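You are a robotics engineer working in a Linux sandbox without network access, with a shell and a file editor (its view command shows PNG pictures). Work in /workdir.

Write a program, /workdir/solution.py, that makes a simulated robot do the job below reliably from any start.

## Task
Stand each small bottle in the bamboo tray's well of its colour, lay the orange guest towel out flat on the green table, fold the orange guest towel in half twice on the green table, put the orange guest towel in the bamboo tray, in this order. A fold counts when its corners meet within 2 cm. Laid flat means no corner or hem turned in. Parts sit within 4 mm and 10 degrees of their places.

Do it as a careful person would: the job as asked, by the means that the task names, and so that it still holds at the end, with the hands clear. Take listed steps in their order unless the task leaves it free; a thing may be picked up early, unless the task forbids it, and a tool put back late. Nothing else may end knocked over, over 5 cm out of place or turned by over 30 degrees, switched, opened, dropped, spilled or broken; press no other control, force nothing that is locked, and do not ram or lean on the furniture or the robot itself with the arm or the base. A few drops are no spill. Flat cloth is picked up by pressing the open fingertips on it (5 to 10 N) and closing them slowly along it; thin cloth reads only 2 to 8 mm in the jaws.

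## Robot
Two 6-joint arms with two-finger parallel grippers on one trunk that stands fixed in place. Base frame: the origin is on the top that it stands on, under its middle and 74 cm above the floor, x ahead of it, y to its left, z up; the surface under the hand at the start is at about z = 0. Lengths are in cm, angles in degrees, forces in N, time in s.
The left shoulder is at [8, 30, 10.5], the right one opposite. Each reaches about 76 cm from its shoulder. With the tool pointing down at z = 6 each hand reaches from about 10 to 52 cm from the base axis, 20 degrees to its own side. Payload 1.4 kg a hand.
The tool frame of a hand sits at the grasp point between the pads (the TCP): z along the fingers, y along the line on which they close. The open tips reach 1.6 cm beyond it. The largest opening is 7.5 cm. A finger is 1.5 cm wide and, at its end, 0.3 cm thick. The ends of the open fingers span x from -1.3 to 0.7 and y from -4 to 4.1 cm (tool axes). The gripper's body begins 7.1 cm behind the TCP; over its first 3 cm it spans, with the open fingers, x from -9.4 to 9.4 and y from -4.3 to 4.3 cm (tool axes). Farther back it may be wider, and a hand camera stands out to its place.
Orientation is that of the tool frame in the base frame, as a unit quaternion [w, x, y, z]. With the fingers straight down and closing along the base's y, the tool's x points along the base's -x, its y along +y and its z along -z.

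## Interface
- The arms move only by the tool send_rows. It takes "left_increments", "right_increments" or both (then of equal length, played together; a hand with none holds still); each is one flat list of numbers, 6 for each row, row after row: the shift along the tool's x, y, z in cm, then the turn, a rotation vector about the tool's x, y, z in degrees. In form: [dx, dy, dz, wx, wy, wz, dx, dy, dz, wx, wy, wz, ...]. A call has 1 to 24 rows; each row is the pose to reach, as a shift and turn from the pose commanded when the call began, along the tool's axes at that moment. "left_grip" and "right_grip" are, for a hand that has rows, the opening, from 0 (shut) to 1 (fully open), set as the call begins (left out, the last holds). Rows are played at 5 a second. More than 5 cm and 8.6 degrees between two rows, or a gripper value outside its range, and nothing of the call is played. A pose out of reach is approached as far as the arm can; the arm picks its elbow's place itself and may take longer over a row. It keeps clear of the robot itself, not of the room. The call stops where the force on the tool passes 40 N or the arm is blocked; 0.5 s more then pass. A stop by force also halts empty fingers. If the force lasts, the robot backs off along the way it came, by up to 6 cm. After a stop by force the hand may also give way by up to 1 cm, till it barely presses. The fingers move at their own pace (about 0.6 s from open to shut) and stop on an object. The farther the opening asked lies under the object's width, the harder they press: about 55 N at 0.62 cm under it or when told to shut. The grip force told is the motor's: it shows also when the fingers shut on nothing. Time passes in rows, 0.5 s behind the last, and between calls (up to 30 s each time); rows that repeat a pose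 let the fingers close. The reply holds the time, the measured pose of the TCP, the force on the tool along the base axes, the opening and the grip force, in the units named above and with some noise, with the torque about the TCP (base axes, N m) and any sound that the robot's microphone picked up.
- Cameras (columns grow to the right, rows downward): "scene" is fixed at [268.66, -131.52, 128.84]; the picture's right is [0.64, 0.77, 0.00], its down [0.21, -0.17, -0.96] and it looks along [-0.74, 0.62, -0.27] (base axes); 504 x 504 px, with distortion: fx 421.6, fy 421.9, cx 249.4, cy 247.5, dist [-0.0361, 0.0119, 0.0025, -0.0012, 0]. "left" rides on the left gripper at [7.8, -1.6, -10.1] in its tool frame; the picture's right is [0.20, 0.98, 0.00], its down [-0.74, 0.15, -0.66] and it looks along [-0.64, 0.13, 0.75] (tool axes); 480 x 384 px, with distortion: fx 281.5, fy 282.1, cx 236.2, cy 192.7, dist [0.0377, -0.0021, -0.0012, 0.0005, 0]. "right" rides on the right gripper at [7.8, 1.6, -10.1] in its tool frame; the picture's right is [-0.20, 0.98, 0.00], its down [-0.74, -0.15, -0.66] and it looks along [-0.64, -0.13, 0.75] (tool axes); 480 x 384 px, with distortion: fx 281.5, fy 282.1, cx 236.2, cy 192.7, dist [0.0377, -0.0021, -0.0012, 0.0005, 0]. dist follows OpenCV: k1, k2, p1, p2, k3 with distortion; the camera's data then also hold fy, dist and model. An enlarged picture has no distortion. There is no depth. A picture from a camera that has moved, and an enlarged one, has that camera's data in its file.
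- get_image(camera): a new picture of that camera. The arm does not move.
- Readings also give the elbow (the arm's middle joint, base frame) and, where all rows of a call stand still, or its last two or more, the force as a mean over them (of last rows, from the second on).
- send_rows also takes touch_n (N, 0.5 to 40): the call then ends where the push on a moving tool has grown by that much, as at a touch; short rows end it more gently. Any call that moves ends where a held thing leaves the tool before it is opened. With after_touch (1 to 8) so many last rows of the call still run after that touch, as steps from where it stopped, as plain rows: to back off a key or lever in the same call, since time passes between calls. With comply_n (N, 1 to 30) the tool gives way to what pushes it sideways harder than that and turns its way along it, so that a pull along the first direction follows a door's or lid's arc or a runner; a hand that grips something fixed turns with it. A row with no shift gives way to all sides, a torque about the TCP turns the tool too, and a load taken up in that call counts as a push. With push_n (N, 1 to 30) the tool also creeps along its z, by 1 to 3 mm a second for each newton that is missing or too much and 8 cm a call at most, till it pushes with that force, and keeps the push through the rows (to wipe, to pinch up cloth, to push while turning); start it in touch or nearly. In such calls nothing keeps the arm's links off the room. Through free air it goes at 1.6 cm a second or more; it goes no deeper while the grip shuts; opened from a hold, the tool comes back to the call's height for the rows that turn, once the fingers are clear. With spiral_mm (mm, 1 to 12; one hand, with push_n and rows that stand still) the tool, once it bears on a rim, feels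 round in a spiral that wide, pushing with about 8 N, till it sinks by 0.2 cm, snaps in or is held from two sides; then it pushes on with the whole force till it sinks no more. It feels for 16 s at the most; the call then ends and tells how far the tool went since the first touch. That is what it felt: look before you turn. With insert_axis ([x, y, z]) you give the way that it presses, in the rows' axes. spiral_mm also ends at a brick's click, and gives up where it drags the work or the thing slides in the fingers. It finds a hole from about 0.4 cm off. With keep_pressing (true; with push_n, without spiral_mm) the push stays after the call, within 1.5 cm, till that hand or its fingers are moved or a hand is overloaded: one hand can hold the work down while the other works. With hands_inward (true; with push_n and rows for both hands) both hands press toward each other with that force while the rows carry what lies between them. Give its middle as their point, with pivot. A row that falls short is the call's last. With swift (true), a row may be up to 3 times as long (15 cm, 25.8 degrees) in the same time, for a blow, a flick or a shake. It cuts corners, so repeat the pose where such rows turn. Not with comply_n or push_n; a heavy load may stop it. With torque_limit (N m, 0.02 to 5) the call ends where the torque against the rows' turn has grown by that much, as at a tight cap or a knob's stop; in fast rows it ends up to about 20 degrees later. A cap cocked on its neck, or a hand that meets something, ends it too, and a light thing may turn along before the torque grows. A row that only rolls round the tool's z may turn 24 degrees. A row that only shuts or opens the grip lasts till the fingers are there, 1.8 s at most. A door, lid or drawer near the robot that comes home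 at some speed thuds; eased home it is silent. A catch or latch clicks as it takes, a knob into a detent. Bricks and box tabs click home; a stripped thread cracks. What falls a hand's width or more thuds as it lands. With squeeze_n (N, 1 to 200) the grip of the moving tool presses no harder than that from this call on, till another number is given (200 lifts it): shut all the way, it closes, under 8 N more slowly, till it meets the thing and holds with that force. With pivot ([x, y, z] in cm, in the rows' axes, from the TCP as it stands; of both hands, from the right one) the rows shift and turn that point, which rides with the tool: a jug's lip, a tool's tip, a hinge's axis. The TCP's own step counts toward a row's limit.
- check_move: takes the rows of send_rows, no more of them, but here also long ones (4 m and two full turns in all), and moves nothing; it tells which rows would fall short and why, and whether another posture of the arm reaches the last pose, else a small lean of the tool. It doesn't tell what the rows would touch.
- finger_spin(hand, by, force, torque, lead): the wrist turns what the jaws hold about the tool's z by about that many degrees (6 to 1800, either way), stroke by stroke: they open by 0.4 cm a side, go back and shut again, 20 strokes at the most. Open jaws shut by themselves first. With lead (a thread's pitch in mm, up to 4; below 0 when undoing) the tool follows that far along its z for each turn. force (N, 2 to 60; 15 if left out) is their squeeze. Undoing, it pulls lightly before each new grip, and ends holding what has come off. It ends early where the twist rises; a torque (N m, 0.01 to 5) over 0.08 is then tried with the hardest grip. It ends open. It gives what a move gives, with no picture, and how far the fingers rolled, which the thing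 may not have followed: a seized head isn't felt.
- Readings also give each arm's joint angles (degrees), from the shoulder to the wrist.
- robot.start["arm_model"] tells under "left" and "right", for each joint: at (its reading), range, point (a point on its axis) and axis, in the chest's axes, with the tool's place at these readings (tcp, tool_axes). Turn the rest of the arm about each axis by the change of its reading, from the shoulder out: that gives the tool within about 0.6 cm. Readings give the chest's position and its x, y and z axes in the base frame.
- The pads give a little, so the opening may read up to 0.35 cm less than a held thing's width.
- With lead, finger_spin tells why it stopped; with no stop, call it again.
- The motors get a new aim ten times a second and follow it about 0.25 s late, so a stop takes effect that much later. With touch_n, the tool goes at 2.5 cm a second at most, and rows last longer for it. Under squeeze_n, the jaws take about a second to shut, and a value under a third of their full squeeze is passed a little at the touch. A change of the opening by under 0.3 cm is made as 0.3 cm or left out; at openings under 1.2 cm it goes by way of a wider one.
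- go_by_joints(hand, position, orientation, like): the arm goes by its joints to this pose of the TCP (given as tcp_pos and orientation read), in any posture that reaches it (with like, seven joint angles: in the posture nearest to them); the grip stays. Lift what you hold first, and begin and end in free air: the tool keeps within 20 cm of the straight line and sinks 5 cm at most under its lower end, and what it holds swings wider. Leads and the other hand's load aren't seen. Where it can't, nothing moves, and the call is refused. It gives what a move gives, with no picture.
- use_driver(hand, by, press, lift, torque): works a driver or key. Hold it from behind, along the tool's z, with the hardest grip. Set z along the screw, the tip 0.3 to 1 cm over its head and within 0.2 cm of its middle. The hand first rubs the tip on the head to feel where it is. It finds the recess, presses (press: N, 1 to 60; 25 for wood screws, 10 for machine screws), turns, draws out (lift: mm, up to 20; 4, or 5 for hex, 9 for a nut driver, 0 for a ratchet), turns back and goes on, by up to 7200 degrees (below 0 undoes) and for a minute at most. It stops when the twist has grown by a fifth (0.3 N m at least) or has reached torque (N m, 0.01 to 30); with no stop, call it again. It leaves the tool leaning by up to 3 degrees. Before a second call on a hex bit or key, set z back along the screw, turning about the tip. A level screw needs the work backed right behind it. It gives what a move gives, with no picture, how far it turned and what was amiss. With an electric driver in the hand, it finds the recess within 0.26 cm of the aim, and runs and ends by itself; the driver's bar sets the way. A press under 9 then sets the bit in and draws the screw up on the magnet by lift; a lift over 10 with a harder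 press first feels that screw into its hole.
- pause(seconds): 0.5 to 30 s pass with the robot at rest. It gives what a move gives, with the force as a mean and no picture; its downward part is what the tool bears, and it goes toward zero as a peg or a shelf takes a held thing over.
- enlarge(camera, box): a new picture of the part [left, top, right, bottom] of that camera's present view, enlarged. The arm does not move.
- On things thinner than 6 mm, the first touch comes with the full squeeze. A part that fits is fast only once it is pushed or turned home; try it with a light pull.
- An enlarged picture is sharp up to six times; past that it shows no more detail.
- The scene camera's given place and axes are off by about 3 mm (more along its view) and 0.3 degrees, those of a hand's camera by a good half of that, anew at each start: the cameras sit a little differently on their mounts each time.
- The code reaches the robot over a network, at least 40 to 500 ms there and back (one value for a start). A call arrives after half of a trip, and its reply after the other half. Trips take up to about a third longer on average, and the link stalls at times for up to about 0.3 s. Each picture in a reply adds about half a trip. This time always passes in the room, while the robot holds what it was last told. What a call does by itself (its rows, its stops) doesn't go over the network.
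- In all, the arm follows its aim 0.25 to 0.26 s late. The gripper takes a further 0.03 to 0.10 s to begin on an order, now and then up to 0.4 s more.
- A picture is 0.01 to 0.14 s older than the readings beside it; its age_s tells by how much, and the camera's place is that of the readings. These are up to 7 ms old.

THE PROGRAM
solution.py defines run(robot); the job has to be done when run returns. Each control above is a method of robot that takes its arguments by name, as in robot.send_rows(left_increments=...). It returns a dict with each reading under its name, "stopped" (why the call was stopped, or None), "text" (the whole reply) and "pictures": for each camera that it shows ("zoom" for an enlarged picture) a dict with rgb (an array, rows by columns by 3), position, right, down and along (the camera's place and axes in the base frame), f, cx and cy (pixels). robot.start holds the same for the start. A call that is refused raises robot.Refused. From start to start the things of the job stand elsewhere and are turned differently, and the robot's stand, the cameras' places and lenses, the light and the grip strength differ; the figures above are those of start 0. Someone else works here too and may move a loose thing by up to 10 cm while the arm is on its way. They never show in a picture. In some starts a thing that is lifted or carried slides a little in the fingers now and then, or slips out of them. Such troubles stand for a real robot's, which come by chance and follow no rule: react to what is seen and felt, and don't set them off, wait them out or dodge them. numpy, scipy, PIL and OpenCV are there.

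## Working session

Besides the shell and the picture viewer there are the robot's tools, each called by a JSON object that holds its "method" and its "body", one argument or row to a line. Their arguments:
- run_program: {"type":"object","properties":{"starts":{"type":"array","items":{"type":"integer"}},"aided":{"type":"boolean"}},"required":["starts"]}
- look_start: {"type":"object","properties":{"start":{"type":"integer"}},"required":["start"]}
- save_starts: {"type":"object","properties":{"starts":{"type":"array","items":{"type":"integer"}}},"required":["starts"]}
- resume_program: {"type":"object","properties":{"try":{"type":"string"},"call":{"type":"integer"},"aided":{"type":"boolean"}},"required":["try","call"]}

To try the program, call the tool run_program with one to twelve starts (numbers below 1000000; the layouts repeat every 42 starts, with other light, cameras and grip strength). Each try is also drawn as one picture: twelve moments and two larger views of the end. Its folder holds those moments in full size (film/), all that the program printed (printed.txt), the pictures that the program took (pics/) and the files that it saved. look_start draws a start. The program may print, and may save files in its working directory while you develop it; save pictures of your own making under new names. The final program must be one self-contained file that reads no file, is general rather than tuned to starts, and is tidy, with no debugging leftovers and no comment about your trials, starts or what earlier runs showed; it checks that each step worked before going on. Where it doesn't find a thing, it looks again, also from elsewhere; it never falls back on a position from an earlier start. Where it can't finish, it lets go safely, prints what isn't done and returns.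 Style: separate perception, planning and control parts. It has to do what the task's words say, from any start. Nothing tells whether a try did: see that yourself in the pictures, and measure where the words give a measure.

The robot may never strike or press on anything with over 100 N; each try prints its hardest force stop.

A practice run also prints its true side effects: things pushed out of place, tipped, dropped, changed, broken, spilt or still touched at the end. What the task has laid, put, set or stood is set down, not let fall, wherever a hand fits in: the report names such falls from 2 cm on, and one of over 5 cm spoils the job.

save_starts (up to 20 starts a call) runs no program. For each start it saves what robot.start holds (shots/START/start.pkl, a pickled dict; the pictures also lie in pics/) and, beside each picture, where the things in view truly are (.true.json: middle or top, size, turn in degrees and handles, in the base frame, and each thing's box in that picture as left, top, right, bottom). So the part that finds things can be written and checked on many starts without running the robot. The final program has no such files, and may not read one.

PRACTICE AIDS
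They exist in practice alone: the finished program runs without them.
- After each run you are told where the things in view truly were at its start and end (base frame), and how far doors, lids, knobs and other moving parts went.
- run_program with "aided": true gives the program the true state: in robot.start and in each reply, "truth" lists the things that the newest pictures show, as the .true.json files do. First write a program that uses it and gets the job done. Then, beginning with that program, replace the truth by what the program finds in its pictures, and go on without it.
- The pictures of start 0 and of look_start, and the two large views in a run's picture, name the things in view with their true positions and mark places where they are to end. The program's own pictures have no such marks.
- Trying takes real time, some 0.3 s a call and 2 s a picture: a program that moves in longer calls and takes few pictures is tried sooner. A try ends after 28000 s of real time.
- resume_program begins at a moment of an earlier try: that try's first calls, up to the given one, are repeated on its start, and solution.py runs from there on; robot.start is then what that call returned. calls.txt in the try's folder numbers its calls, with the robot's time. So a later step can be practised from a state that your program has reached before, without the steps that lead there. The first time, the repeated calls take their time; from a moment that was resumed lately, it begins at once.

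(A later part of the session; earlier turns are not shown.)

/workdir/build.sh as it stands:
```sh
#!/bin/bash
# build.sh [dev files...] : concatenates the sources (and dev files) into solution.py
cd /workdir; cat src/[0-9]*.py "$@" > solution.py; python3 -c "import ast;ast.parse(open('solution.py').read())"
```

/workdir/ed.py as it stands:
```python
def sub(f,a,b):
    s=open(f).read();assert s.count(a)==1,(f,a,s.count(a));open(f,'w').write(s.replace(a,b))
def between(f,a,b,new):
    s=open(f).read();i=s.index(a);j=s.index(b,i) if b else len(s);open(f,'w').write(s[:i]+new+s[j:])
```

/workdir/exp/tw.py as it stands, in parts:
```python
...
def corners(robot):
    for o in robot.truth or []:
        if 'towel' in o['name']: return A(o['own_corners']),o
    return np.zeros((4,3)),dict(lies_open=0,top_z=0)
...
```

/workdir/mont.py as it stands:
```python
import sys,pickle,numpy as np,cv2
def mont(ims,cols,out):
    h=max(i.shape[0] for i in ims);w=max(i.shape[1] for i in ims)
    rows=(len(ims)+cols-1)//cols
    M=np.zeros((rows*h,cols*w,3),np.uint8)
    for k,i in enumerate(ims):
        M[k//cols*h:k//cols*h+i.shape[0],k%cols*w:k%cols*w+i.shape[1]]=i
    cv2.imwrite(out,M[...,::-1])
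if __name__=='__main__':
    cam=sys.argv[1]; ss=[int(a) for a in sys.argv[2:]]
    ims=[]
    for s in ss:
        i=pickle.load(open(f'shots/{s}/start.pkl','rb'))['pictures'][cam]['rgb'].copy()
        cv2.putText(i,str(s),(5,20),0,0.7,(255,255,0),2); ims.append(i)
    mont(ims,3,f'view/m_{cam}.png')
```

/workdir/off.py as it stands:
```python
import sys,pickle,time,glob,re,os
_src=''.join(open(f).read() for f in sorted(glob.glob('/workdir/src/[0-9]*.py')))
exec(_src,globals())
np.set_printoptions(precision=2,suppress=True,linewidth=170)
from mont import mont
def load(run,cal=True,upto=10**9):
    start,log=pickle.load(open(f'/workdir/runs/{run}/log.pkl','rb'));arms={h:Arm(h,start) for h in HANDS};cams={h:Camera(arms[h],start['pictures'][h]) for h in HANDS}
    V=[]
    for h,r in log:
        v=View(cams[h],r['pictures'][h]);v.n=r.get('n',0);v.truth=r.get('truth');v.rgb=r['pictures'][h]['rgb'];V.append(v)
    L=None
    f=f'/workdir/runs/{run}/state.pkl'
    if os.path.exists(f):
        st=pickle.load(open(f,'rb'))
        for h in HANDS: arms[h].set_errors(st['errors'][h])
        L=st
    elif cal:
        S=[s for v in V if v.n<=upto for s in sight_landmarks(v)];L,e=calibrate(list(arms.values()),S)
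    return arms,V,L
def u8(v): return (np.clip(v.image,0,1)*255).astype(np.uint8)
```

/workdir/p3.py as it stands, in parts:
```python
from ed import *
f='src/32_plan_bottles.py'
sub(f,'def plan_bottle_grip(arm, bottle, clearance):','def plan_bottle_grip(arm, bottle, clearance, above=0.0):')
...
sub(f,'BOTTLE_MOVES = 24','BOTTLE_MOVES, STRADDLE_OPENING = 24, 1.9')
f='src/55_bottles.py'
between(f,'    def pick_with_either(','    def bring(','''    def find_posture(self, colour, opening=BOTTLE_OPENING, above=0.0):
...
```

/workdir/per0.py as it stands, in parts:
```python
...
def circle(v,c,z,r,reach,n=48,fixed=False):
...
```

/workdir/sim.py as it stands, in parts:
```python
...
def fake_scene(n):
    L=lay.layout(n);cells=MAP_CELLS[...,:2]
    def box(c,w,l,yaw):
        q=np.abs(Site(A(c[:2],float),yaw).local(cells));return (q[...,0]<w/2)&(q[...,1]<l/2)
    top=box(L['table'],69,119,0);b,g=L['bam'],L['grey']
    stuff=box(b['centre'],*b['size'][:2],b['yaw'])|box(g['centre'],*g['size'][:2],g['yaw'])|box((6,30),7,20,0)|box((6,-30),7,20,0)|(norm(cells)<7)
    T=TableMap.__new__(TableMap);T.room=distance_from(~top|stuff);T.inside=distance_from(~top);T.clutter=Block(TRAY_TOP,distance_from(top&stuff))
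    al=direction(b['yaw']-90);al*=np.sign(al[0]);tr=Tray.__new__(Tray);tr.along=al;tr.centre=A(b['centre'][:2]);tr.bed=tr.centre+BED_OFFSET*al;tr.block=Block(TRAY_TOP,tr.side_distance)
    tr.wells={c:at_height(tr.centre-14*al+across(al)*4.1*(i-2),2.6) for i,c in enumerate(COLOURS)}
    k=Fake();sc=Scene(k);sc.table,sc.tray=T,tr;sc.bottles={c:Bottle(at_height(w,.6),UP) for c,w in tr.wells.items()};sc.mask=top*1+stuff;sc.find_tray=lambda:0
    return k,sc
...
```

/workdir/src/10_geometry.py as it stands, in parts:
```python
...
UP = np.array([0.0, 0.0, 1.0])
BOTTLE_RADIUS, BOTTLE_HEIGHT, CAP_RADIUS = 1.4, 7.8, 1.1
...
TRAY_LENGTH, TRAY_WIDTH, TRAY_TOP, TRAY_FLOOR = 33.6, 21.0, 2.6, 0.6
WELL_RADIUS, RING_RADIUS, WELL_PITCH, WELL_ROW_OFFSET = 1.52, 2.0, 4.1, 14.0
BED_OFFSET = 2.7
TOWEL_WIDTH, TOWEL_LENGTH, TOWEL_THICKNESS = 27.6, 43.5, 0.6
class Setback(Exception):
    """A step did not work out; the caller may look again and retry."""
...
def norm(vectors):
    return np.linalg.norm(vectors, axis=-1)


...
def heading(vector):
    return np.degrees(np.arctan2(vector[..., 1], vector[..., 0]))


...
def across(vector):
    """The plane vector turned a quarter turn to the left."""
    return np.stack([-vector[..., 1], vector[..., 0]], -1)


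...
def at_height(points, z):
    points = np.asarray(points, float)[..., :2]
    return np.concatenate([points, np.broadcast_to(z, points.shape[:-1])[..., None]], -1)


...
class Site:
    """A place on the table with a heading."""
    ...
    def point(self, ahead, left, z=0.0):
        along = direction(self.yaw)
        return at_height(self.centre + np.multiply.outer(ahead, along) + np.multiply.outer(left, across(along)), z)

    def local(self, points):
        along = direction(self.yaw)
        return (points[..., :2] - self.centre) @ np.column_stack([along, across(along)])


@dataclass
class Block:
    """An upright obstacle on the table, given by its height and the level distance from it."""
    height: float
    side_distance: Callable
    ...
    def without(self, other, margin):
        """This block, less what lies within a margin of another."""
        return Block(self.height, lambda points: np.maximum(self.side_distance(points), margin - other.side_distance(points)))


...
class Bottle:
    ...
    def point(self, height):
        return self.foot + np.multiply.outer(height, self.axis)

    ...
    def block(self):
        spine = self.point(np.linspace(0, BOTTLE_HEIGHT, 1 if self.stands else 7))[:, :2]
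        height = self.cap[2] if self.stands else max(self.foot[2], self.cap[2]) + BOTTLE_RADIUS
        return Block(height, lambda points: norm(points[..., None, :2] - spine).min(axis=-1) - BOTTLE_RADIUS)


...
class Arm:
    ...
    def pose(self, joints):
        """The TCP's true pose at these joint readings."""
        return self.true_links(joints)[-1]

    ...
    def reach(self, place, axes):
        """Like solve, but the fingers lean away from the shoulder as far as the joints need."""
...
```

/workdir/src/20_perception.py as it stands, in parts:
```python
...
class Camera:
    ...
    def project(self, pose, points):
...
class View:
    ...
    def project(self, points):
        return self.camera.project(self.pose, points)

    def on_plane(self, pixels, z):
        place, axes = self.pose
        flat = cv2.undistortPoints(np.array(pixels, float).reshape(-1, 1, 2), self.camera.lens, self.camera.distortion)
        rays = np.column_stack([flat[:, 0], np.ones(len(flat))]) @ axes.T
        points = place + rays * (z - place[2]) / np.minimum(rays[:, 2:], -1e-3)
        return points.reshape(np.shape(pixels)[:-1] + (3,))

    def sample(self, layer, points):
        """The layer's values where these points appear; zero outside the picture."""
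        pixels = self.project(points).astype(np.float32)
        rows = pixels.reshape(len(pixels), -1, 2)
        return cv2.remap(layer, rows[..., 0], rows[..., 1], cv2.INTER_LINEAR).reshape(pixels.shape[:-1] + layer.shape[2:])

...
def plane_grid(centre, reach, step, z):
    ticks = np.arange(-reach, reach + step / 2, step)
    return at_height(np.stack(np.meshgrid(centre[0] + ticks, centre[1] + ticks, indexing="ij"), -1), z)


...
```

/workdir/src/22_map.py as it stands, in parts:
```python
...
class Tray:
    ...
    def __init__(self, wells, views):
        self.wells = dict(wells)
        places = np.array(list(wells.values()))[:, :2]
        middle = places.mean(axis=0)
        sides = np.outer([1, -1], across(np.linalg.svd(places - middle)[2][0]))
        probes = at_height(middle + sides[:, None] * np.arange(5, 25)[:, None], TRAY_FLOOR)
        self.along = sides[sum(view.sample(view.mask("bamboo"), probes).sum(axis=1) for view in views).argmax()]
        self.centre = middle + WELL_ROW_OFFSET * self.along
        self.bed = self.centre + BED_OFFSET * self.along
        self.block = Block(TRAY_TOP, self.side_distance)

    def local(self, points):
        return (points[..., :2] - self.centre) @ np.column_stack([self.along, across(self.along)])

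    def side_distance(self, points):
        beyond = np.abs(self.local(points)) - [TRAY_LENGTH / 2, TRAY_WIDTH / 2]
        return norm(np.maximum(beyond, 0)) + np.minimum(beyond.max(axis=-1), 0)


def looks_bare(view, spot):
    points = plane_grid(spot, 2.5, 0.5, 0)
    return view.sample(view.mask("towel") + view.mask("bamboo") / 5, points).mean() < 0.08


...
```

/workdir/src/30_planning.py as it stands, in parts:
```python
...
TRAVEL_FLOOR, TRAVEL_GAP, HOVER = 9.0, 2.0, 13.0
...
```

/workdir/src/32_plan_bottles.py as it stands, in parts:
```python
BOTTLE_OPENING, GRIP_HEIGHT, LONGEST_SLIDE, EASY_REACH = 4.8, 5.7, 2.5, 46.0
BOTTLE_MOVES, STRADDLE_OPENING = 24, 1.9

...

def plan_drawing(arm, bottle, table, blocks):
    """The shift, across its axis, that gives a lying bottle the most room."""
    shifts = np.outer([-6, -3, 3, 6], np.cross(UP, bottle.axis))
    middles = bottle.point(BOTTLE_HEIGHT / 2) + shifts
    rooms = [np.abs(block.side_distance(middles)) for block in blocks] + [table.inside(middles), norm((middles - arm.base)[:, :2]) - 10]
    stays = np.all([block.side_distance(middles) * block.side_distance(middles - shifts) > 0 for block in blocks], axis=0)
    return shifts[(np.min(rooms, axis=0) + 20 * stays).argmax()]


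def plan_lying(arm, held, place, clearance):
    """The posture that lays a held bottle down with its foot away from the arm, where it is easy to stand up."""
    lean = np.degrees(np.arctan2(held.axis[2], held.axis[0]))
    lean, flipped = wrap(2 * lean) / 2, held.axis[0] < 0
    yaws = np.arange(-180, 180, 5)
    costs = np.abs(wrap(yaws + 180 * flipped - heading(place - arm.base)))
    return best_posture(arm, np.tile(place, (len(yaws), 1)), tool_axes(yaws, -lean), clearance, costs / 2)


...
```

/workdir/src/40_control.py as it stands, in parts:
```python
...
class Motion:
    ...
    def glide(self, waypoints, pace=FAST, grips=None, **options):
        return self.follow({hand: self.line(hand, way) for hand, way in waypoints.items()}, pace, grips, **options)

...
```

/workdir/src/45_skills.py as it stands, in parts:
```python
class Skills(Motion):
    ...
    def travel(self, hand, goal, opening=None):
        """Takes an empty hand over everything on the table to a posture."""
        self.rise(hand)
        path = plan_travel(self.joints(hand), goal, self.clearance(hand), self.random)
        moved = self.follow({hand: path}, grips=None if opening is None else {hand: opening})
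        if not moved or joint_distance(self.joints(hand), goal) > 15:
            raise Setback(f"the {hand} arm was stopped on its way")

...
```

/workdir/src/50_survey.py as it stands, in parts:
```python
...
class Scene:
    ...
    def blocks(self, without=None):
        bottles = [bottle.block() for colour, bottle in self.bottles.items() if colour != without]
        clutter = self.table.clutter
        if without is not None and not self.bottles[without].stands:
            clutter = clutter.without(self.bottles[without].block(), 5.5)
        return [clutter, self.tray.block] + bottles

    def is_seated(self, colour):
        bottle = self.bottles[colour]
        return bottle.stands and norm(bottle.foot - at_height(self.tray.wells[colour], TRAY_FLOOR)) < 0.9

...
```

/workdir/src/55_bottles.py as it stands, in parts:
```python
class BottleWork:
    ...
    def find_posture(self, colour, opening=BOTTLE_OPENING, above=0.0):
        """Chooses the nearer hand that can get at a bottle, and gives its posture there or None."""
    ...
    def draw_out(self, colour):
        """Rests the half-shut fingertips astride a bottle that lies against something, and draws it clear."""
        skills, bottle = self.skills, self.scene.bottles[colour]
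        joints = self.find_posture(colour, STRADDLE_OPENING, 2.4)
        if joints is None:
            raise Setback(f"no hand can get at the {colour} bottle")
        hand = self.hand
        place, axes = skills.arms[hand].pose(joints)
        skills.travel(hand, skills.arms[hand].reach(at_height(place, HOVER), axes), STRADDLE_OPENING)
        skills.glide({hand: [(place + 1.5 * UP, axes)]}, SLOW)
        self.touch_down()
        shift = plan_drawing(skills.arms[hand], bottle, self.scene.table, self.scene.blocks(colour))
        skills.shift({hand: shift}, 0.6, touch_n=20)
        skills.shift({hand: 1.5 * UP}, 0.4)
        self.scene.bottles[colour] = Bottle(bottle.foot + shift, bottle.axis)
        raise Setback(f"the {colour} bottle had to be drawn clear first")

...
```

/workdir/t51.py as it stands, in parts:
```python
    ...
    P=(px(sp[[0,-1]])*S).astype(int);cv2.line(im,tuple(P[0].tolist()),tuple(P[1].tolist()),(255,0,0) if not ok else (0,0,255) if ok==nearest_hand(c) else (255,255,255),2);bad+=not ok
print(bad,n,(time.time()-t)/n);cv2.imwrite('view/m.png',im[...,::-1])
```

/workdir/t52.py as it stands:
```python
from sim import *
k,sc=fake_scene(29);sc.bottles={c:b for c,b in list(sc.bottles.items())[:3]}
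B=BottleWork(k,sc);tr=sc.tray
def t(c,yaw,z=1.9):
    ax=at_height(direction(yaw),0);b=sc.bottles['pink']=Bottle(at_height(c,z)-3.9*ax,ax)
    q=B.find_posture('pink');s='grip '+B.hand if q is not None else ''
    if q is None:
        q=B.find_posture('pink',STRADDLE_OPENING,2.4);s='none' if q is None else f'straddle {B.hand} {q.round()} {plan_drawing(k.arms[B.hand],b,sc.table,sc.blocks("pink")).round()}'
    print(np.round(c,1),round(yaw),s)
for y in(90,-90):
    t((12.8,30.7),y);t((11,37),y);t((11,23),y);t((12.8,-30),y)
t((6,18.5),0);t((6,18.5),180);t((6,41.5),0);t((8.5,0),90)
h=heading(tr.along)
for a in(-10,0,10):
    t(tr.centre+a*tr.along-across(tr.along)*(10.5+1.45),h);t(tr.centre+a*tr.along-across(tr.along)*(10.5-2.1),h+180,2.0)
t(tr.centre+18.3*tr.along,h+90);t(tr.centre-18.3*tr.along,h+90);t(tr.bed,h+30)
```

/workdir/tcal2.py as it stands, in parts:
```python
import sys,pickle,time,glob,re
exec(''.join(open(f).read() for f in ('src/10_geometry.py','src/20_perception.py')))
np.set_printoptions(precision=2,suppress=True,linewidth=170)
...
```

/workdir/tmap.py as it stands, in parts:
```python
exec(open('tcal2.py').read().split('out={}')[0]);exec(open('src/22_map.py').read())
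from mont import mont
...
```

```bash
cd /workdir && cat > p4.py <<'E'
from ed import *
f='src/32_plan_bottles.py'
between(f,'def plan_drawing(','def plan_lying(','''def plan_drawing(arm, bottle, table, blocks):
    """The shift, across its axis, that takes a lying bottle out into the open."""
    shifts = np.outer([-6, 6], np.cross(UP, bottle.axis))
    middles = bottle.point(BOTTLE_HEIGHT / 2) + shifts
    rooms = np.min([block.side_distance(middles) for block in blocks] + [table.inside(middles), norm((middles - arm.base)[:, :2]) - 7], axis=0)
    if rooms.max() < 3:
        raise Setback("there is no room to draw the bottle clear")
    return shifts[rooms.argmax()]


''')
sub(f,'BOTTLE_MOVES, STRADDLE_OPENING = 24, 1.9','BOTTLE_MOVES, STRADDLES = 24, ((2.4, 2.0), (1.7, 2.5), (0.8, 2.8))')
f='src/55_bottles.py'
between(f,'        joints = self.find_posture(colour, STRADDLE_OPENING, 2.4)','        skills.glide({hand: [(place + 1.5','''        for opening, above in STRADDLES:
            joints = self.find_posture(colour, opening, above)
            if joints is not None:
                break
        else:
            raise Setback(f"no hand can get at the {colour} bottle")
        hand, arm = self.hand, skills.arms[self.hand]
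        shift, (place, axes) = plan_drawing(arm, bottle, self.scene.table, self.scene.blocks(colour)), arm.pose(joints)
        skills.travel(hand, arm.reach(at_height(place, HOVER), axes), opening)
''')
sub(f,'''        shift = plan_drawing(skills.arms[hand], bottle, self.scene.table, self.scene.blocks(colour))
''','')
f='src/50_survey.py'
between(f,'        clutter = self.table.clutter\n','    def is_seated','''        if without is None or self.bottles[without].stands:
            return [self.table.clutter, self.tray.block] + bottles
        return [self.table.clutter.without(self.bottles[without].block(), 5.5).without(self.tray.block, 2.5), self.tray.walls] + bottles

''')
f='src/22_map.py'
between(f,'        self.block = Block(TRAY_TOP, self.side_distance)','def looks_bare','''        self.block = Block(TRAY_TOP, self.side_distance)
        self.walls = Block(TRAY_TOP, lambda points: np.maximum(self.side_distance(points), -self.bed_distance(points)))

    def side_distance(self, points):
        return Site(self.centre, heading(self.along)).box_distance(points, (TRAY_LENGTH, TRAY_WIDTH))

    def bed_distance(self, points):
        return Site(self.bed, heading(self.along)).box_distance(points, BED_SIZE)


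''')
f='src/10_geometry.py'
sub(f,'BED_OFFSET = 2.7','BED_OFFSET, BED_SIZE = 2.7, (27.0, 19.8)')
sub(f,'''        return (points[..., :2] - self.centre) @ np.column_stack([along, across(along)])
''','''        return (points[..., :2] - self.centre) @ np.column_stack([along, across(along)])

    def box_distance(self, points, size):
        """The level distance of points from a rectangle of this size that lies here; negative inside."""
        beyond = np.abs(self.local(points)) - np.divide(size, 2)
        return norm(np.maximum(beyond, 0)) + np.minimum(beyond.max(axis=-1), 0)
''')
sub('sim.py','tr.block=Block(TRAY_TOP,tr.side_distance)','tr.block=Block(TRAY_TOP,tr.side_distance);tr.walls=Block(TRAY_TOP, lambda points: np.maximum(tr.side_distance(points), -tr.bed_distance(points)))')
sub('t52.py','''q=B.find_posture('pink',STRADDLE_OPENING,2.4);s='none' if q is None else f'straddle {B.hand} {q.round()} {plan_drawing(k.arms[B.hand],b,sc.table,sc.blocks("pink")).round()}\'''','''s='none'
        for o,a in STRADDLES:
            q=B.find_posture('pink',o,a)
            if q is not None:
                try: s=f'straddle {o} {B.hand} {q.round()} {plan_drawing(k.arms[B.hand],b,sc.table,sc.blocks("pink")).round()}'
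                except Setback as e: s=str(e)
                break''')
E
python p4.py && ./build.sh && grep -n "tray.local\|\.local(" src/*.py | cut -c1-140; export OMP_NUM_THREADS=1; python t52.py
```

```text
src/10_geometry.py:146:        beyond = np.abs(self.local(points)) - np.divide(size, 2)
src/24_outline.py:92:            furthest = self.border[(frame.local(self.border) @ key).argmax()]
src/34_plan_towel.py:142:    last = bed.point(np.clip(bed.local(first)[0] + 25, -length - 10, -length - 4), 0)[:2]
src/60_towel.py:213:            return pair_cost(*pair) + self.skills.random.uniform() + 2 * failures - self.smooth_end * self.site.local(ti
src/60_towel.py:283:            stages = [(np.clip(self.site.local(tips)[0], -12, 12), min(tips[2], 35)), (-14, 2)]
[12.8 30.7] 90 straddle 0.8 left [ 34.  -5. 137.  77.   5.  44.] [ 6. -0. -0.]
[11 37] 90 none
[11 23] 90 straddle 0.8 left [-45. -15. 137.  71. -20. -46.] [ 6. -0. -0.]
[ 12.8 -30. ] 90 straddle 0.8 right [-35.  -2. 136.  77.  -3. -43.] [ 6. -0. -0.]
[12.8 30.7] -90 straddle 0.8 left [ 39. -10. 138.  77.   5.  55.] [ 6.  0. -0.]
[11 37] -90 straddle 0.8 left [ 42. -17. 139.  71.  22.  49.] [ 6.  0. -0.]
[11 23] -90 none
[ 12.8 -30. ] -90 straddle 0.8 right [ 33.  -5. 137.  77.   4.  45.] [ 6.  0. -0.]
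[ 6.  18.5] 0 none
[ 6.  18.5] 180 none
[ 6.  41.5] 0 none
[8.5 0. ] 90 straddle 2.4 right [86. 22. 98. 59. -0.  4.] [ 6. -0. -0.]
[22.1 40.7] 2 straddle 2.4 left [ 16.  14. 115.  67.  16. -10.] [ 0. -6. -0.]
[22.  44.3] 182 straddle 2.4 left [ 55. -27. 148.  34. -28. -47.] [ 0. -6.  0.]
[32.1 41.1] 2 straddle 2.4 left [13. 34. 86. 77. 15. -6.] [ 0. -6. -0.]
[32.  44.6] 182 straddle 2.4 left [ 39.   4. 120.  46. -21. -33.] [-0.  6. -0.]
[42.1 41.4] 2 straddle 2.4 left [11. 46. 62. 78. 13. -7.] [ 0. -6. -0.]
[42. 45.] 182 straddle 2.4 left [ 28.   6. 123.  17. -15. -21.] [-0.  6. -0.]
[50.  53.6] 92 straddle 2.4 left [  37.   54.   44.   80.  -33. -112.] [-6. -0.  0.]
[13.4 52.4] 92 straddle 2.4 left [ 83.  25. 101.  72. -14.   4.] [-6. -0.  0.]
[34.4 53.1] 32 grip left
```

```bash
cd /workdir && cat > p5.py <<'E'
from ed import *
f='src/32_plan_bottles.py'
between(f,'    middles = bottle.point(BOTTLE_HEIGHT / 2) + shifts','    if rooms.max()','''    ways = bottle.point(BOTTLE_HEIGHT / 2) + np.linspace(shifts / 3, shifts, 3)
    rooms = np.min([block.side_distance(ways) for block in blocks] + [table.inside(ways) + 1, norm((ways - arm.base)[..., :2]) - 5], axis=(0, 1))
''')
sub(f,'if rooms.max() < 3:','if rooms.max() < 2:')
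E
python p5.py && ./build.sh; export OMP_NUM_THREADS=1; python t52.py | tail -10; cat runs/053_start{0,4,28,7,22}/printed.txt | grep -v "^Trying again: the .* bottle" | cut -c1-260
```

```text
[8.5 0. ] 90 straddle 2.4 right [86. 22. 98. 59. -0.  4.] [ 6. -0. -0.]
[22.1 40.7] 2 straddle 2.4 left [ 16.  14. 115.  67.  16. -10.] [ 0. -6. -0.]
[22.  44.3] 182 there is no room to draw the bottle clear
[32.1 41.1] 2 straddle 2.4 left [13. 34. 86. 77. 15. -6.] [ 0. -6. -0.]
[32.  44.6] 182 straddle 2.4 left [ 39.   4. 120.  46. -21. -33.] [-0.  6. -0.]
[42.1 41.4] 2 straddle 2.4 left [11. 46. 62. 78. 13. -7.] [ 0. -6. -0.]
[42. 45.] 182 straddle 2.4 left [ 28.   6. 123.  17. -15. -21.] [-0.  6. -0.]
[50.  53.6] 92 straddle 2.4 left [  37.   54.   44.   80.  -33. -112.] [ 6.  0. -0.]
[13.4 52.4] 92 straddle 2.4 left [ 83.  25. 101.  72. -14.   4.] [-6. -0.  0.]
[34.4 53.1] 32 grip left
bottles done 278 580.9
site [36.5 -2.5] 0
  c2+1 c3+1 w 0.26 0.41 span 31.5 n375 t755 S0>0 0.84 sz [37.9 23.8] rag 6.4
  c2+1 c1+1 w 0.35 0.26 span 25.4 n410 t831 S0>1 1.0 sz [43.9 27.5] rag 0.3
  fold pull 9 [-0.1 -0.2][-0.1  0.3]w 0.26 0.26 [-9.  -0.4][-7.9 -0.9] n435 t890 S1>2 0.52 sz [21.  28.5] rag 0.9 at [38. -6.] 0 err [ 2. -2.] 3 off (-0.0 -1.3) (0.9 -1.7) d 1.9
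[0. 0.]w 0.67  n457 t932 S2>2 0.52 sz [21.3 28.7] rag 0.7 at [30. -3.] 26 err [-0.  0.] 1 off (-0.2 -1.3) (0.7 -1.5) d 1.6
  fold pull 0 [ 0.  -0.1][0. 0.]w 0.43 0.46 [-0.4  0.3][-0.1 -0.2] n492 t994 S2>3 0.28 sz [22.1 14.5] rag 0.7 at [ 34. -10.] 25 err [ 0. -0.] -1 off (-0.2 -1.2) (0.4 -1.4) (0.4 0.5) d 1.8
[-0.1  0.2]w 0.84  n527 t1065 S3>4 0.26 sz [22.  14.7] rag 0.6 at [36. 32.] 13 err [-0.  1.] -10 off (-0.4 -1.0) (0.3 -1.2) (-0.6 0.2) d 1.7
DONE 540 1090.5
bottles done 491 1029.0
site [34.5 -3. ] 0
  c2+0 c3+1 w 0.24 0.41 span 31.6 n596 t1235 S0>0 0.79 sz [35.8 22.7] rag 6.2
  c2+1 c1+1 w 0.24 0.27 span 25.6 n635 t1317 S0>0 1.0 sz [43.8 27.3] rag 1.0
  c2+1 c1+1 w 0.24 0.27 span 25.3 n673 t1396 S0>0 0.73 sz [30.3 27.8] rag 1.9
  c3+1 c0+2 w 0.27 0.31 span 25.2 n714 t1481 S0>0 0.92 sz [41.4 27.7] rag 5.5
  c3+1 c0+1 w 0.31 0.27 span 25.6 n750 t1562 S0>0 0.74 sz [32.2 27.3] rag 1.2
  c2+1 c1+1 w 0.31 0.27 span 24.4 n790 t1646 S0>0 0.96 sz [42.5 27.1] rag 2.0
  c3+1 c0+2 w 0.24 0.34 span 25.1 n828 t1724 S0>0 0.8 sz [34.7 28.5] rag 1.1
  c2+1 c1+2 w 0.27 0.34 span 25.5 n870 t1812 S0>1 1.0 sz [43.8 27.5] rag 0.6
  fold pull 9 [-0.2 -0.2][0.1 0.2]w 0.27 0.24 [-9.2  0.1][-8.  -0.3] n895 t1873 S1>2 0.53 sz [21.4 29.1] rag 0.9 at [37. -6.] -2 err [ 1. -1.] 1 off (0.5 -1.5) (0.8 -1.7) d 1.8
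[0. 0.]w 0.75  n917 t1916 S2>2 0.52 sz [20.6 28.5] rag 0.8 at [30. -5.] 26 err [ 0. -0.] 1 off (0.4 -1.4) (0.7 -1.6) d 1.7
  fold pull 0 [-0.6 -0.3][0. 0.]w 0.44 0.44 [-0.6  0.1][-0.5  0. ] n953 t1989 S2>3 0.28 sz [22.  14.1] rag 0.3 at [ 33. -11.] 25 err [-0.  0.] -1 off (0.3 -1.5) (0.5 -1.7) (-0.0 0.2) d 2.0
[-0.1  0.2]w 0.82  n988 t2060 S3>4 0.26 sz [21.8 14.2] rag 0.4 at [36. 28.] -27 err [0. 1.] -7 off (0.1 -1.1) (0.4 -1.4) (0.1 0.4) d 1.8
DONE 1000 2081.4
bottles done 291 627.3
site [33.5 -2. ] 0
  c2+4 c0+6 w 0.29 0.0 Trying again: the pinch did not take the towel.
 n357 t735 S0>0 0.27 sz [12.6 22.8] rag 4.3
  c2+1 c3+3 w 0.26 0.49 span 31.6STOPPED 404 stopped in row 2 (left hand): the arm was blocked (arm near the other arm); the commanded 
 n423 t856 S0>0 0.57 sz [35.5 20.8] rag 4.3
  c2+1 c1+2 w 0.35 0.29 span 24.8 n467 t945 S0>0 1.0 sz [43.4 27.6] rag 1.7
  c2+1 c1+1 w 0.23 0.26 span 25.4 n509 t1041 S0>0 0.7 sz [29.7 27.7] rag 1.6
  c3+1 c0+2 w 0.26 0.29 span 24.8 n555 t1134 S0>0 0.92 sz [42.1 27.3] rag 4.2
  c2+1 c1+2 w 0.0 0.29 Trying again: the pinch did not take the towel.
 n585 t1191 S0>0 0.99 sz [42.7 27. ] rag 1.3
  c3+1 c0+1 w 0.23 0.26 span 25.6 n624 t1277 S0>0 0.76 sz [32.6 27.9] rag 0.4
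  c2+2 c1+2 w 0.26 0.29 span 25.0 n669 t1368 S0>1 1.0 sz [43.4 27.7] rag 0.8
  fold pull 6 [ 0.1 -0.1][0.6 0.1]w 0.23 0.26 [-6.2  0.5][-4.4 -0.3] n696 t1428 S1>2 0.52 sz [21.2 28.1] rag 0.4 at [38. -5.] 3 err [ 1. -2.] 7 off (-0.3 -1.4) (0.1 -1.5) d 1.5
[0.5 0.1]w 0.49  n718 t1473 S2>2 0.51 sz [21.  27.6] rag 0.7 at [33. -5.] 24 err [-1.  1.] 0 off (-0.5 -1.3) (0.3 -1.5) d 1.5
  fold pull 0 [0.  0.5][0. 0.]w 0.43 0.35 [ 0.3 -0.1][ 0.3 -0.5] n758 t1551 S2>3 0.28 sz [21.5 14.5] rag 0.5 at [ 37. -12.] 19 err [ 1. -1.] -6 off (-0.3 -1.3) (-0.4 -1.9) (-0.6 0.5) d 2.4
[0.1 0.3]w 0.81  n796 t1630 S3>4 0.26 sz [29.2 18.5] rag 2.8 at [36. 24.] 6 err [-1. -1.] 4 off (-0.4 -1.0) (-0.3 -1.5) (-0.4 0.5) d 2.0
DONE 809 1657.3
bottles done 281 634.7
site [37.5 -7.5] 0
  c2+1 c3+1 w 0.27 0.39 span 31.6 n383 t828 S0>0 0.79 sz [34.4 25. ] rag 4.6
  c2+1 c1+1 w 0.2 0.23 span 25.6 n421 t911 S0>1 1.0 sz [43.6 27.8] rag 0.7
  fold pull 12 [ 0.3 -0.3][0.4 0.1]w 0.23 0.23 [-12.6  -1.1][-12.8  -1.9] n445 t965 S1>2 0.52 sz [21.3 28.1] rag 1.2 at [ 34. -12.] -6 err [-1. -3.] -2 off (-0.1 -1.2) (1.3 -1.6) d 2.0
[0. 0.]w 0.7  n467 t1011 S2>2 0.52 sz [21.3 27.8] rag 0.9 at [ 29. -13.] 21 err [-1.  1.] 1 off (-0.2 -1.1) (0.9 -1.3) d 1.6
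  fold pull 0 [0.  0.2][0. 0.]w 0.43 0.43 [0.2 0.4][ 0.7 -0.6] n499 t1072 S2>3 0.28 sz [22.  14.8] rag 0.4 at [ 33. -20.] 23 err [ 1. -1.] 2 off (-0.3 -1.2) (0.3 -1.9) (-0.3 -0.2) d 1.9
[0.1 0.3]w 0.86  n543 t1164 S3>0 0.26 sz [29.4 19.3] rag 4.4 at [39. 22.] -10 err [-1. -1.] 2 off (-0.7 -0.9) (-0.2 -1.4) (-0.1 0.2) d 1.6
Trying again: the towel shows no two corners that the hands can take.
Trying again: the towel is not to be seen.
 n605 t1283 S0>0 0.26 sz [28.5 20.3] rag 2.5
Trying again: the towel shows no two corners that the hands can take.
Trying again: the towel is not to be seen.
 n665 t1389 S0>0 0.26 sz [27.7 18.9] rag 3.9
Trying again: the towel shows no two corners that the hands can take.
Trying again: the towel is not to be seen.
 n725 t1500 S0>0 0.26 sz [28.6 20.5] rag 2.7
Trying again: the towel shows no two corners that the hands can take.
Trying again: the towel is not to be seen.
 n779 t1603 S0>0 0.26 sz [30.  19.2] rag 4.9
Trying again: the towel shows no two corners that the hands can take.
 n798 t1639 S0>0 0.26 sz [22.2 15. ] rag 2.2
Trying again: the towel shows no two corners that the hands can take.
 n814 t1671 S0>0 0.26 sz [23.4 16.2] rag 1.9
Trying again: the towel shows no two corners that the hands can take.
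 n830 t1707 S0>0 0.26 sz [21.1 15.6] rag 3.2
FAILED 830 Setback('the towel does not come to lie as it should') ['run:2505', 'run:2097']
bottles done 406 798.2
site [38.  -8.5] 0
  c2+1 c3+1 w 0.36 0.41 span 31.6 n507 t966 S0>0 0.74 sz [37.8 22.2] rag 5.9
  c2+3 c1+0 w 0.0 0.23 Trying again: the pinch did not take the towel.
 n531 t1009 S0>0 0.75 sz [38.3 21.9] rag 5.3
  c2+3 c1+0 w 0.25 0.24 span 22.6 n566 t1079 S0>0 0.85 sz [42.2 25.6] rag 4.0
  c3+1 c0+2 w 0.26 0.25 span 24.4 n602 t1146 S0>0 0.82 sz [35.2 27.8] rag 1.0
  c2+0 c1+2 w 0.26 0.28 span 25.1 n642 t1217 S0>1 1.0 sz [43.7 27.6] rag 0.4
  fold pull 14 [ 0.3 -0.3][ 0.2 -0.1]w 0.31 0.26 [-15.3  -0.7][-15.1  -1.3] n666 t1263 S1>2 0.52 sz [22.1 28.4] rag 1.1 at [ 34. -11.] -1 err [-1. -2.] -1 off (0.5 -1.5) (1.6 -1.5) d 2.2
[0. 0.]w 0.55  n688 t1303 S2>2 0.53 sz [21.8 27.6] rag 1.4 at [ 30. -11.] 21 err [-0.  0.] -1 off (0.5 -1.5) (1.9 -1.6) d 2.4
  fold pull 0 [0.2 0.1][0. 0.]w 0.48 0.81 [0.5 0.6][ 0.5 -0.1] n731 t1374 S2>3 0.28 sz [21.2 14.1] rag 1.2 at [ 33. -18.] 21 err [ 0. -1.] -0 off (0.3 -3.5) (0.5 -1.3) (-1.4 -2.5) d 3.5
[0. 0.]w 1.14  n766 t1441 S3>4 0.27 sz [22.4 13.7] rag 1.2 at [40. 23.] -22 err [1. 1.] -5 off (0.8 -2.5) (0.4 -0.8) (-0.9 -1.5) d 2.6
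DONE 779 1470.2
```

```bash
cd /workdir && for n in 11 16 37 32 39; do echo == $n; cat runs/053_start$n/printed.txt | grep -v "^Trying again: the .* bottle" | cut -c1-220; done
```

```text
== 11
bottles done 267 529.1
site [38.  8.] 0
  c2+1 c3+1 w 0.31 0.39 span 31.5STOPPED 359 stopped in row 4 (right hand): the force on the tool passed its limit at 40 N (the reading
 n367 t692 S0>0 0.87 sz [40.4 22.2] rag 6.2
  c2+1 c1+2 w 0.31 0.34 span 23.7 n403 t757 S0>1 0.98 sz [43.4 27. ] rag 1.0
  fold pull 8 [-0.1 -0.2][-0.2  0.9]w 0.25 0.28 [-8.1  1.7][-7.9  1. ] n437 t826 S1>0 0.52 sz [20.7 28.1] rag 1.3 at [40.  6.] -6 err [1. 0.] 1 off (-1.4 -0.6) (1.0 -1.4) d 1.7
  c3+20 c1+20 w 0.42 0.45 span 25.4 n479 t898 S0>0 0.28 sz [12.4 27.4] rag 1.8
  c3+5 c0+5 w 0.0 0.34 Trying again: the pinch did not take the towel.
 n503 t944 S0>0 0.28 sz [12.7 27.5] rag 2.0
  c2+5 c1+4 w 0.0 0.0 Trying again: the pinch did not take the towel.
 n524 t987 S0>0 0.29 sz [12.6 27.3] rag 2.0
  c3+5 c0+4 w 0.0 0.34 Trying again: the pinch did not take the towel.
 n548 t1032 S0>0 0.29 sz [12.6 27.8] rag 1.8
  c2+5 c1+3 w 0.0 0.0 Trying again: the pinch did not take the towel.
 n569 t1070 S0>0 0.29 sz [12.8 27.3] rag 1.9
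  c3+5 c0+4 w 0.0 0.36 Trying again: the pinch did not take the towel.
 n593 t1115 S0>0 0.29 sz [12.9 27.8] rag 1.8
  c2+5 c1+4 w 0.0 0.31 Trying again: the pinch did not take the towel.
 n623 t1162 S0>0 0.29 sz [12.8 27.1] rag 1.7
  c3+5 c0+4 w 0.0 0.45 Trying again: the pinch did not take the towel.
 n644 t1204 S0>0 0.29 sz [13.4 28.2] rag 1.8
  c2+5 c1+4 w 0.0 0.22 Trying again: the pinch did not take the towel.
 n668 t1246 S0>0 0.3 sz [13.2 27.5] rag 2.0
  c2+6 c1+4 w 0.0 0.39 Trying again: the pinch did not take the towel.
 n689 t1287 S0>0 0.3 sz [13.8 27.2] rag 2.2
FAILED 689 Setback('the towel does not come to lie as it should') ['run:2505', 'run:2097']
== 16
bottles done 280 558.2
site [38.   7.5] 0
  c2+1 c3+1 w 0.25 0.42 span 31.6 n389 t732 S0>0 0.85 sz [35.3 26.1] rag 4.9
  c2+1 c1+0 w 0.2 0.25 STOPPED 399 stopped in row 5 (right hand): the held thing left the tool; the commanded pose is now the
Trying again: the towel has slipped from the fingers.
 n421 t790 S0>0 0.54 sz [27.8 17.6] rag 7.2
  c2+13 c0+6 w 0.75 0.28 span 31.2 n480 t894 S0>0 0.43 sz [22.5 23.3] rag 3.8
  c2+12 c1+1 w 0.0 0.23 Trying again: the pinch did not take the towel.
 n510 t948 S0>0 0.44 sz [29.8 15.6] rag 6.1
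  c0+4 c1+8 w 0.55 0.2 span 31.7 n575 t1058 S0>0 0.77 sz [38.3 22.3] rag 5.2
  c1+9 c2+1 w 0.4 0.35 span 27.6 n627 t1153 S0>0 0.55 sz [27.6 22.5] rag 4.4
  c0+1 c3+9 w 0.3 0.33 span 24.7 n669 t1231 S0>0 0.78 sz [34.3 28.4] rag 1.9
  c3+11 c2+2 w 0.42 0.3 span 25.8 n717 t1322 S0>0 0.29 sz [ 6.8 36.6] rag 4.6
  c0+6 c2+1 w 0.3 0.33 span 31.6 n779 t1435 S0>0 0.45 sz [30.4 18.5] rag 4.0
  c2+1 c1+1 w 0.3 0.25 span 25.7 n822 t1523 S0>1 0.99 sz [43.3 27.5] rag 0.7
  fold pull 13 [-0.1 -0.1][-0.3  0.3]w 0.28 0.25 [-13.4  -0.6][-12.1  -0.9] n856 t1591 S1>0 0.52 sz [21.2 28.1] rag 2.0 at [38.  6.] 6 err [ 2. -3.] 4 off (0.0 -1.6) (-1.8 1.5) d 2.3
  c3+20 c1+21 w 0.4 0.8 span 25.9 n896 t1669 S0>0 0.35 sz [15.2 28.3] rag 1.2
  c3+5 c0+8 w 0.42 0.3 span 25.4 n942 t1750 S0>0 0.52 sz [21.9 27.9] rag 0.5
FAILED 942 Setback('the towel does not come to lie as it should') ['run:2505', 'run:2097']
== 37
bottles done 412 928.7
site [38.  7.] 0
  c2+6 c3+6 w 0.46 0.27 span 31.3 n498 t1113 S0>0 0.68 sz [41.2 18.5] rag 4.2
  c3+1 c0+1 w 0.41 0.24 span 25.9 n540 t1211 S0>1 0.99 sz [42.8 27.4] rag 0.8
  fold pull 11 [-0.3 -0.3][-0.5  0.6]w 0.35 0.0 Trying again: the pinch did not take the towel.
 n564 t1271 S1>0 1.0 sz [42.2 26.8] rag 0.9 at [35.  9.] 4 err [-1.  0.] -0 off (42.8 0.0) (-43.4 -0.6) d 27.6
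  c3+2 c0+1 w 0.27 0.3 span 25.2 n600 t1353 S0>0 0.74 sz [32.4 27.8] rag 0.6
  c2+2 c1+0 w 0.24 0.24 span 25.6 n638 t1439 S0>1 1.0 sz [43.2 27.3] rag 0.6
  fold pull 8 [-0.1  0.2][-0.3  0.4]w 0.27 0.24 [-8.8  1.4][-6.3  1.2] n671 t1516 S1>0 0.52 sz [20.8 27.4] rag 2.2 at [40.  3.] -3 err [ 1. -1.] 3 off (0.1 -1.4) (0.7 -1.5) d 1.6
  c3+20 c0+21 w 0.59 0.3 span 26.5 n710 t1604 S0>0 0.32 sz [13.7 28.7] rag 0.9
  c3+8 c0+6 w 0.43 0.38 span 26.2 n751 t1699 S0>0 0.58 sz [25.6 28.2] rag 0.5
  c3+10 c0+11 w 0.41 0.35 span 25.8 n790 t1792 S0>0 0.34 sz [14.7 27.9] rag 0.9
  c2+6 c1+6 w 0.7 0.35 span 25.7 n829 t1884 S0>0 0.77 sz [33.3 28.5] rag 1.0
  c2+6 c1+7 w 0.46 0.49 span 25.5 n872 t1981 S0>0 0.55 sz [23.9 27.8] rag 1.1
  c2+7 c1+12 w 0.38 0.46 span 30.7Trying again: the right arm was stopped on its way.
 n961 t2172 S0>0 0.58 sz [24.8 25.3] rag 6.0
  c2+1 c3+1 w 0.78 0.24 span 31.6Trying again: the right arm was stopped on its way.
 n1050 t2356 S0>0 0.66 sz [34.8 25.5] rag 5.1
FAILED 1050 Setback('the towel does not come to lie as it should') ['run:2505', 'run:2097']
== 32
bottles done 277 563.3
site [ 35.5 -20.5] 12
  c1+11 c0+4 w 0.62 0.39 span 31.5 n388 t766 S0>0 0.36 sz [34.5  8.6] rag 4.4
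  c1+1 c2+15 w 0.28 0.24 span 31.3 n449 t889 S0>0 0.68 sz [40.  16.1] rag 4.4
  c0+5 c3+7 w 0.28 0.25 span 23.1 n490 t970 S0>0 0.86 sz [38.1 28.1] rag 1.8
  c0+2 c3+8 w 0.26 0.4 span 28.4 n537 t1075 S0>0 0.58 sz [29.4 23.6] rag 3.9
  c1+16 c0+1 w 0.28 0.26 span 23.9 n584 t1156 S0>0 0.65 sz [28.8 28.5] rag 5.1
  c1+7 c0+1 w 0.28 0.29 span 24.2 n622 t1230 S0>0 0.35 sz [15.6 32.5] rag 5.5
  c2+1 c1+9 w 0.26 0.42 span 24.9Trying again: there is no clear way for the hands with the towel.
 n673 t1334 S0>0 0.51 sz [34.1 18. ] rag 2.2
  c3+11 c0+13 w 0.34 0.45 span 22.8 n713 t1416 S0>0 0.69 sz [30.1 22.6] rag 4.6
  c1+2 c0+9 w 0.28 0.34 span 31.7Trying again: there is no clear way for the hands with the towel.
 n766 t1523 S0>0 0.41 sz [13.4 33.4] rag 5.1
  c2+4 c1+3 w 0.37 0.25 span 19.4 n804 t1601 S0>0 0.68 sz [28.3 26.9] rag 4.8
  c2+3 c1+10 w 0.39 0.4 span 25.6 n854 t1686 S0>0 0.67 sz [29.3 25.1] rag 4.8
  c2+16 c1+10 w 0.0 0.41 Trying again: the pinch did not take the towel.
 n886 t1747 S0>0 0.67 sz [29.9 24. ] rag 5.2
  c3+7 c0+2 w 0.32 0.29 span 18.2 n940 t1840 S0>0 0.79 sz [34.2 27.9] rag 0.6
FAILED 940 Setback('the towel does not come to lie as it should') ['run:2505', 'run:2097']
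== 39
bottles done 329 679.0
site [38. 13.] 0
  c2+1 c3+1 w 0.28 0.42 span 31.5 n437 t851 S0>0 0.71 sz [36.  23.1] rag 2.4
  c2+2 c1+0 w 0.29 0.28 span 20.6 n469 t912 S0>0 0.74 sz [32.1 26.3] rag 1.4
  c3+2 c0+1 w 0.26 0.22 span 25.4 n515 t998 S0>1 1.0 sz [42.6 27.1] rag 0.8
  fold pull 15 [-0.5  0.3][-0.5 -0.2]w 0.28 0.26 [-17.5   1.5][-17.6   0.4] n542 t1051 S1>2 0.52 sz [21.5 27.8] rag 0.4 at [32. 15.] 1 err [-2.  1.] -1 off (1.3 -0.7) (0.4 -1.4) d 1.5
[0. 0.]w 0.7  n574 t1104 S2>2 0.51 sz [21.1 27.3] rag 0.7 at [28. 13.] 27 err [-1. -0.] -0 off (1.4 -0.6) (-0.2 -1.3) d 1.5
  fold pull 0 Trying again: the right arm was stopped on its way.
 n594 t1136 S2>2 0.51 sz [21.1 26.9] rag 0.9 at [28. 13.] 26 err [-0.  7.] -1 off (0.1 27.6) (1.4 -0.6) (-0.1 26.2) d 28.1
  fold pull 0 Trying again: the right arm was stopped on its way.
 n613 t1173 S2>2 0.51 sz [21.  27.5] rag 1.1 at [28. 13.] 26 err [0. 7.] -0 off (0.1 27.6) (1.4 -0.6) (-0.1 26.2) d 28.1
  c3+1 c1+1 [-0.7  0.8][0.5 0.4]w 0.52 0.28 span 24.5 n651 t1247 S2>0 0.79 sz [34.1 27.2] rag 1.5 at [36. 15.] 2 err [-2.  2.] 2 off (-0.3 27.6) (-27.7 -2.5) (-23.1 24.2) d 40.7
  c2+2 c1+1 w 0.25 0.28 span 25.3 n699 t1332 S0>0 1.0 sz [42.1 27.5] rag 1.4
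  c2+2 c1+2 w 0.25 0.42 span 26.9 n746 t1423 S0>0 0.69 sz [27.9 27.9] rag 2.3
  c3+2 c0+1 w 0.24 0.28 span 25.2 n791 t1506 S0>0 1.0 sz [42.7 27. ] rag 3.6
  c3+4 c0+1 w 0.0 0.28 Trying again: the pinch did not take the towel.
 n821 t1559 S0>1 0.98 sz [42.7 26.9] rag 1.0
  fold pull 15 [-0.4  0.1][-0.3 -0.1]w 0.31 0.24 [-16.7   2. ][-15.9   1.1] n854 t1619 S1>2 0.52 sz [21.  27.3] rag 0.9 at [33. 13.] 1 err [-1.  1.] 0 off (0.7 -1.4) (-0.0 -2.2) d 2.2
FAILED 855 Setback('the towel does not come to lie as it should') ['run:2505', 'run:2097']
```

```bash
cd /workdir && cat > t53.py <<'E'
"""rectified close-ups round the true corners: t53.py "[(run,nlo,nhi,cornerindex),..]" """
from off import *
A=np.array
ims=[];cache={}
for run,a,b,ci in eval(sys.argv[1]):
    if run not in cache: cache={run:load(run)}
    arms,V,L=cache[run]
    for v in V:
        if a<=v.n<=b:
            o=[o for o in v.truth or [] if 'towel' in o['name']]
            if not o: continue
            C=A(o[0]['own_corners'])
            for c in ci:
                g=plane_grid(C[c],6,.05,0.8)[::-1,::-1]
                if v.sample(v.lit,g).mean()<.7: continue
                im=np.ascontiguousarray((np.clip(v.sample(v.image,g),0,1)*255).astype(np.uint8))
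                for i,p in enumerate(C):
                    q=v.on_plane(v.project(p),.8);u=np.round([(C[c][1]+6-q[1])*20,(C[c][0]+6-q[0])*20]).astype(int);cv2.circle(im,tuple(u.tolist()),2,(255,255,255) if p[2]>.6 else (0,0,255),-1)
                cv2.putText(im,f'{run[9:]} {v.n} h{v.pose[0][2]:.0f}',(2,12),0,.4,(255,255,255),1);ims.append(im)
mont(ims,6,'view/m.png')
E
export OMP_NUM_THREADS=1; python t53.py "[('053_start0',422,435,(0,2)),('053_start22',657,666,(0,2)),('053_start16',842,856,(0,2))]"
```

```text
(no output)
```

View /workdir/view/m.png

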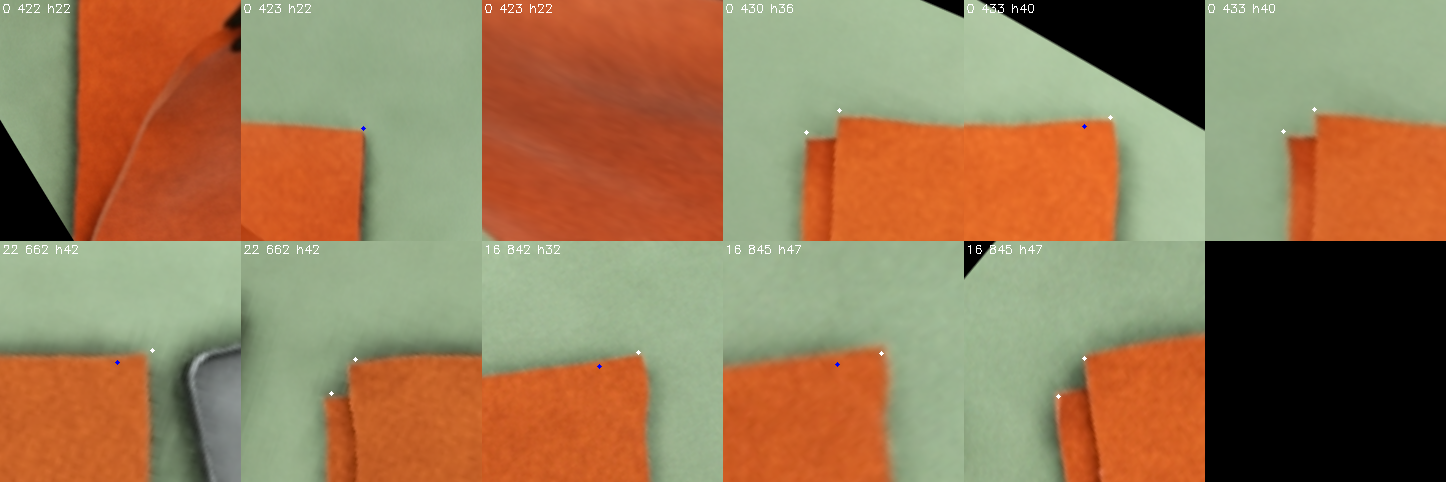

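```bash
cd /workdir && export OMP_NUM_THREADS=1; python pm.py -c4 -h400 'runs/053_start4/pics/o_635.png' 'runs/053_start4/pics/o_714.png' 'runs/053_start4/pics/o_790.png' 'runs/053_start28/pics/o_467.png' 'runs/053_start28/pics/o_555.png' 'runs/053_start28/pics/o_585.png' 'runs/053_start39/pics/o_699.png' 'runs/053_start39/pics/o_791.png' 'runs/053_start37/pics/o_564.png' 'runs/053_start22/pics/o_566.png' 'runs/053_start39/pics/o_469.png' 'runs/053_start39/pics/o_746.png' || cat pm.py
```

```text
"""pm.py 'glob' ... : montage of run pictures"""
import sys,glob,cv2,numpy as np
from mont import mont
a=sys.argv[1:];cols=4;h=380
while a[0].startswith('-'):
    o=a.pop(0)
    if o[1]=='c':cols=int(o[2:])
    if o[1]=='h':h=int(o[2:])
ims=[]
for g in a:
    for f in sorted(glob.glob('runs/'+g)):
        if not f.endswith('png'):continue
        i=cv2.imread(f)[...,::-1];i=cv2.resize(i,None,fx=h/i.shape[0],fy=h/i.shape[0],interpolation=cv2.INTER_AREA)
        i=cv2.copyMakeBorder(i,0,0,0,max(0,int(h*1.25)-i.shape[1]),0)[:,:int(h*1.25)].copy();p=f.split('/')
        cv2.putText(i,p[1][:3]+' '+p[1].split('start')[1]+' '+p[-1][:-4],(4,14),0,.5,(255,255,0),1);ims.append(i)
mont(ims,cols,'view/m.png');print(len(ims))Traceback (most recent call last):
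  File "/workdir/pm.py", line 16, in <module>
    mont(ims,cols,'view/m.png');print(len(ims))
    ~~~~^^^^^^^^^^^^^^^^^^^^^^^
  File "/workdir/mont.py", line 3, in mont
    h=max(i.shape[0] for i in ims);w=max(i.shape[1] for i in ims)
ValueError: max() iterable argument is empty
```

```bash
cd /workdir && export OMP_NUM_THREADS=1; sed -i 's/int(h\*1.25)/int(h*W)/g; s/cols=4;h=380/cols=4;h=380;W=1.25/; s/^    if o\[1\]==.h.:h=int(o\[2:\])/&\n    if o[1]=="q":W=1/' pm.py; python pm.py -c4 -q -h380 053_start4/pics/o_{635,714,790}.png 053_start28/pics/o_{467,555,585}.png 053_start39/pics/o_{699,791}.png 053_start37/pics/o_564.png 053_start22/pics/o_566.png 053_start39/pics/o_{469,746}.png
```

```text
12
```

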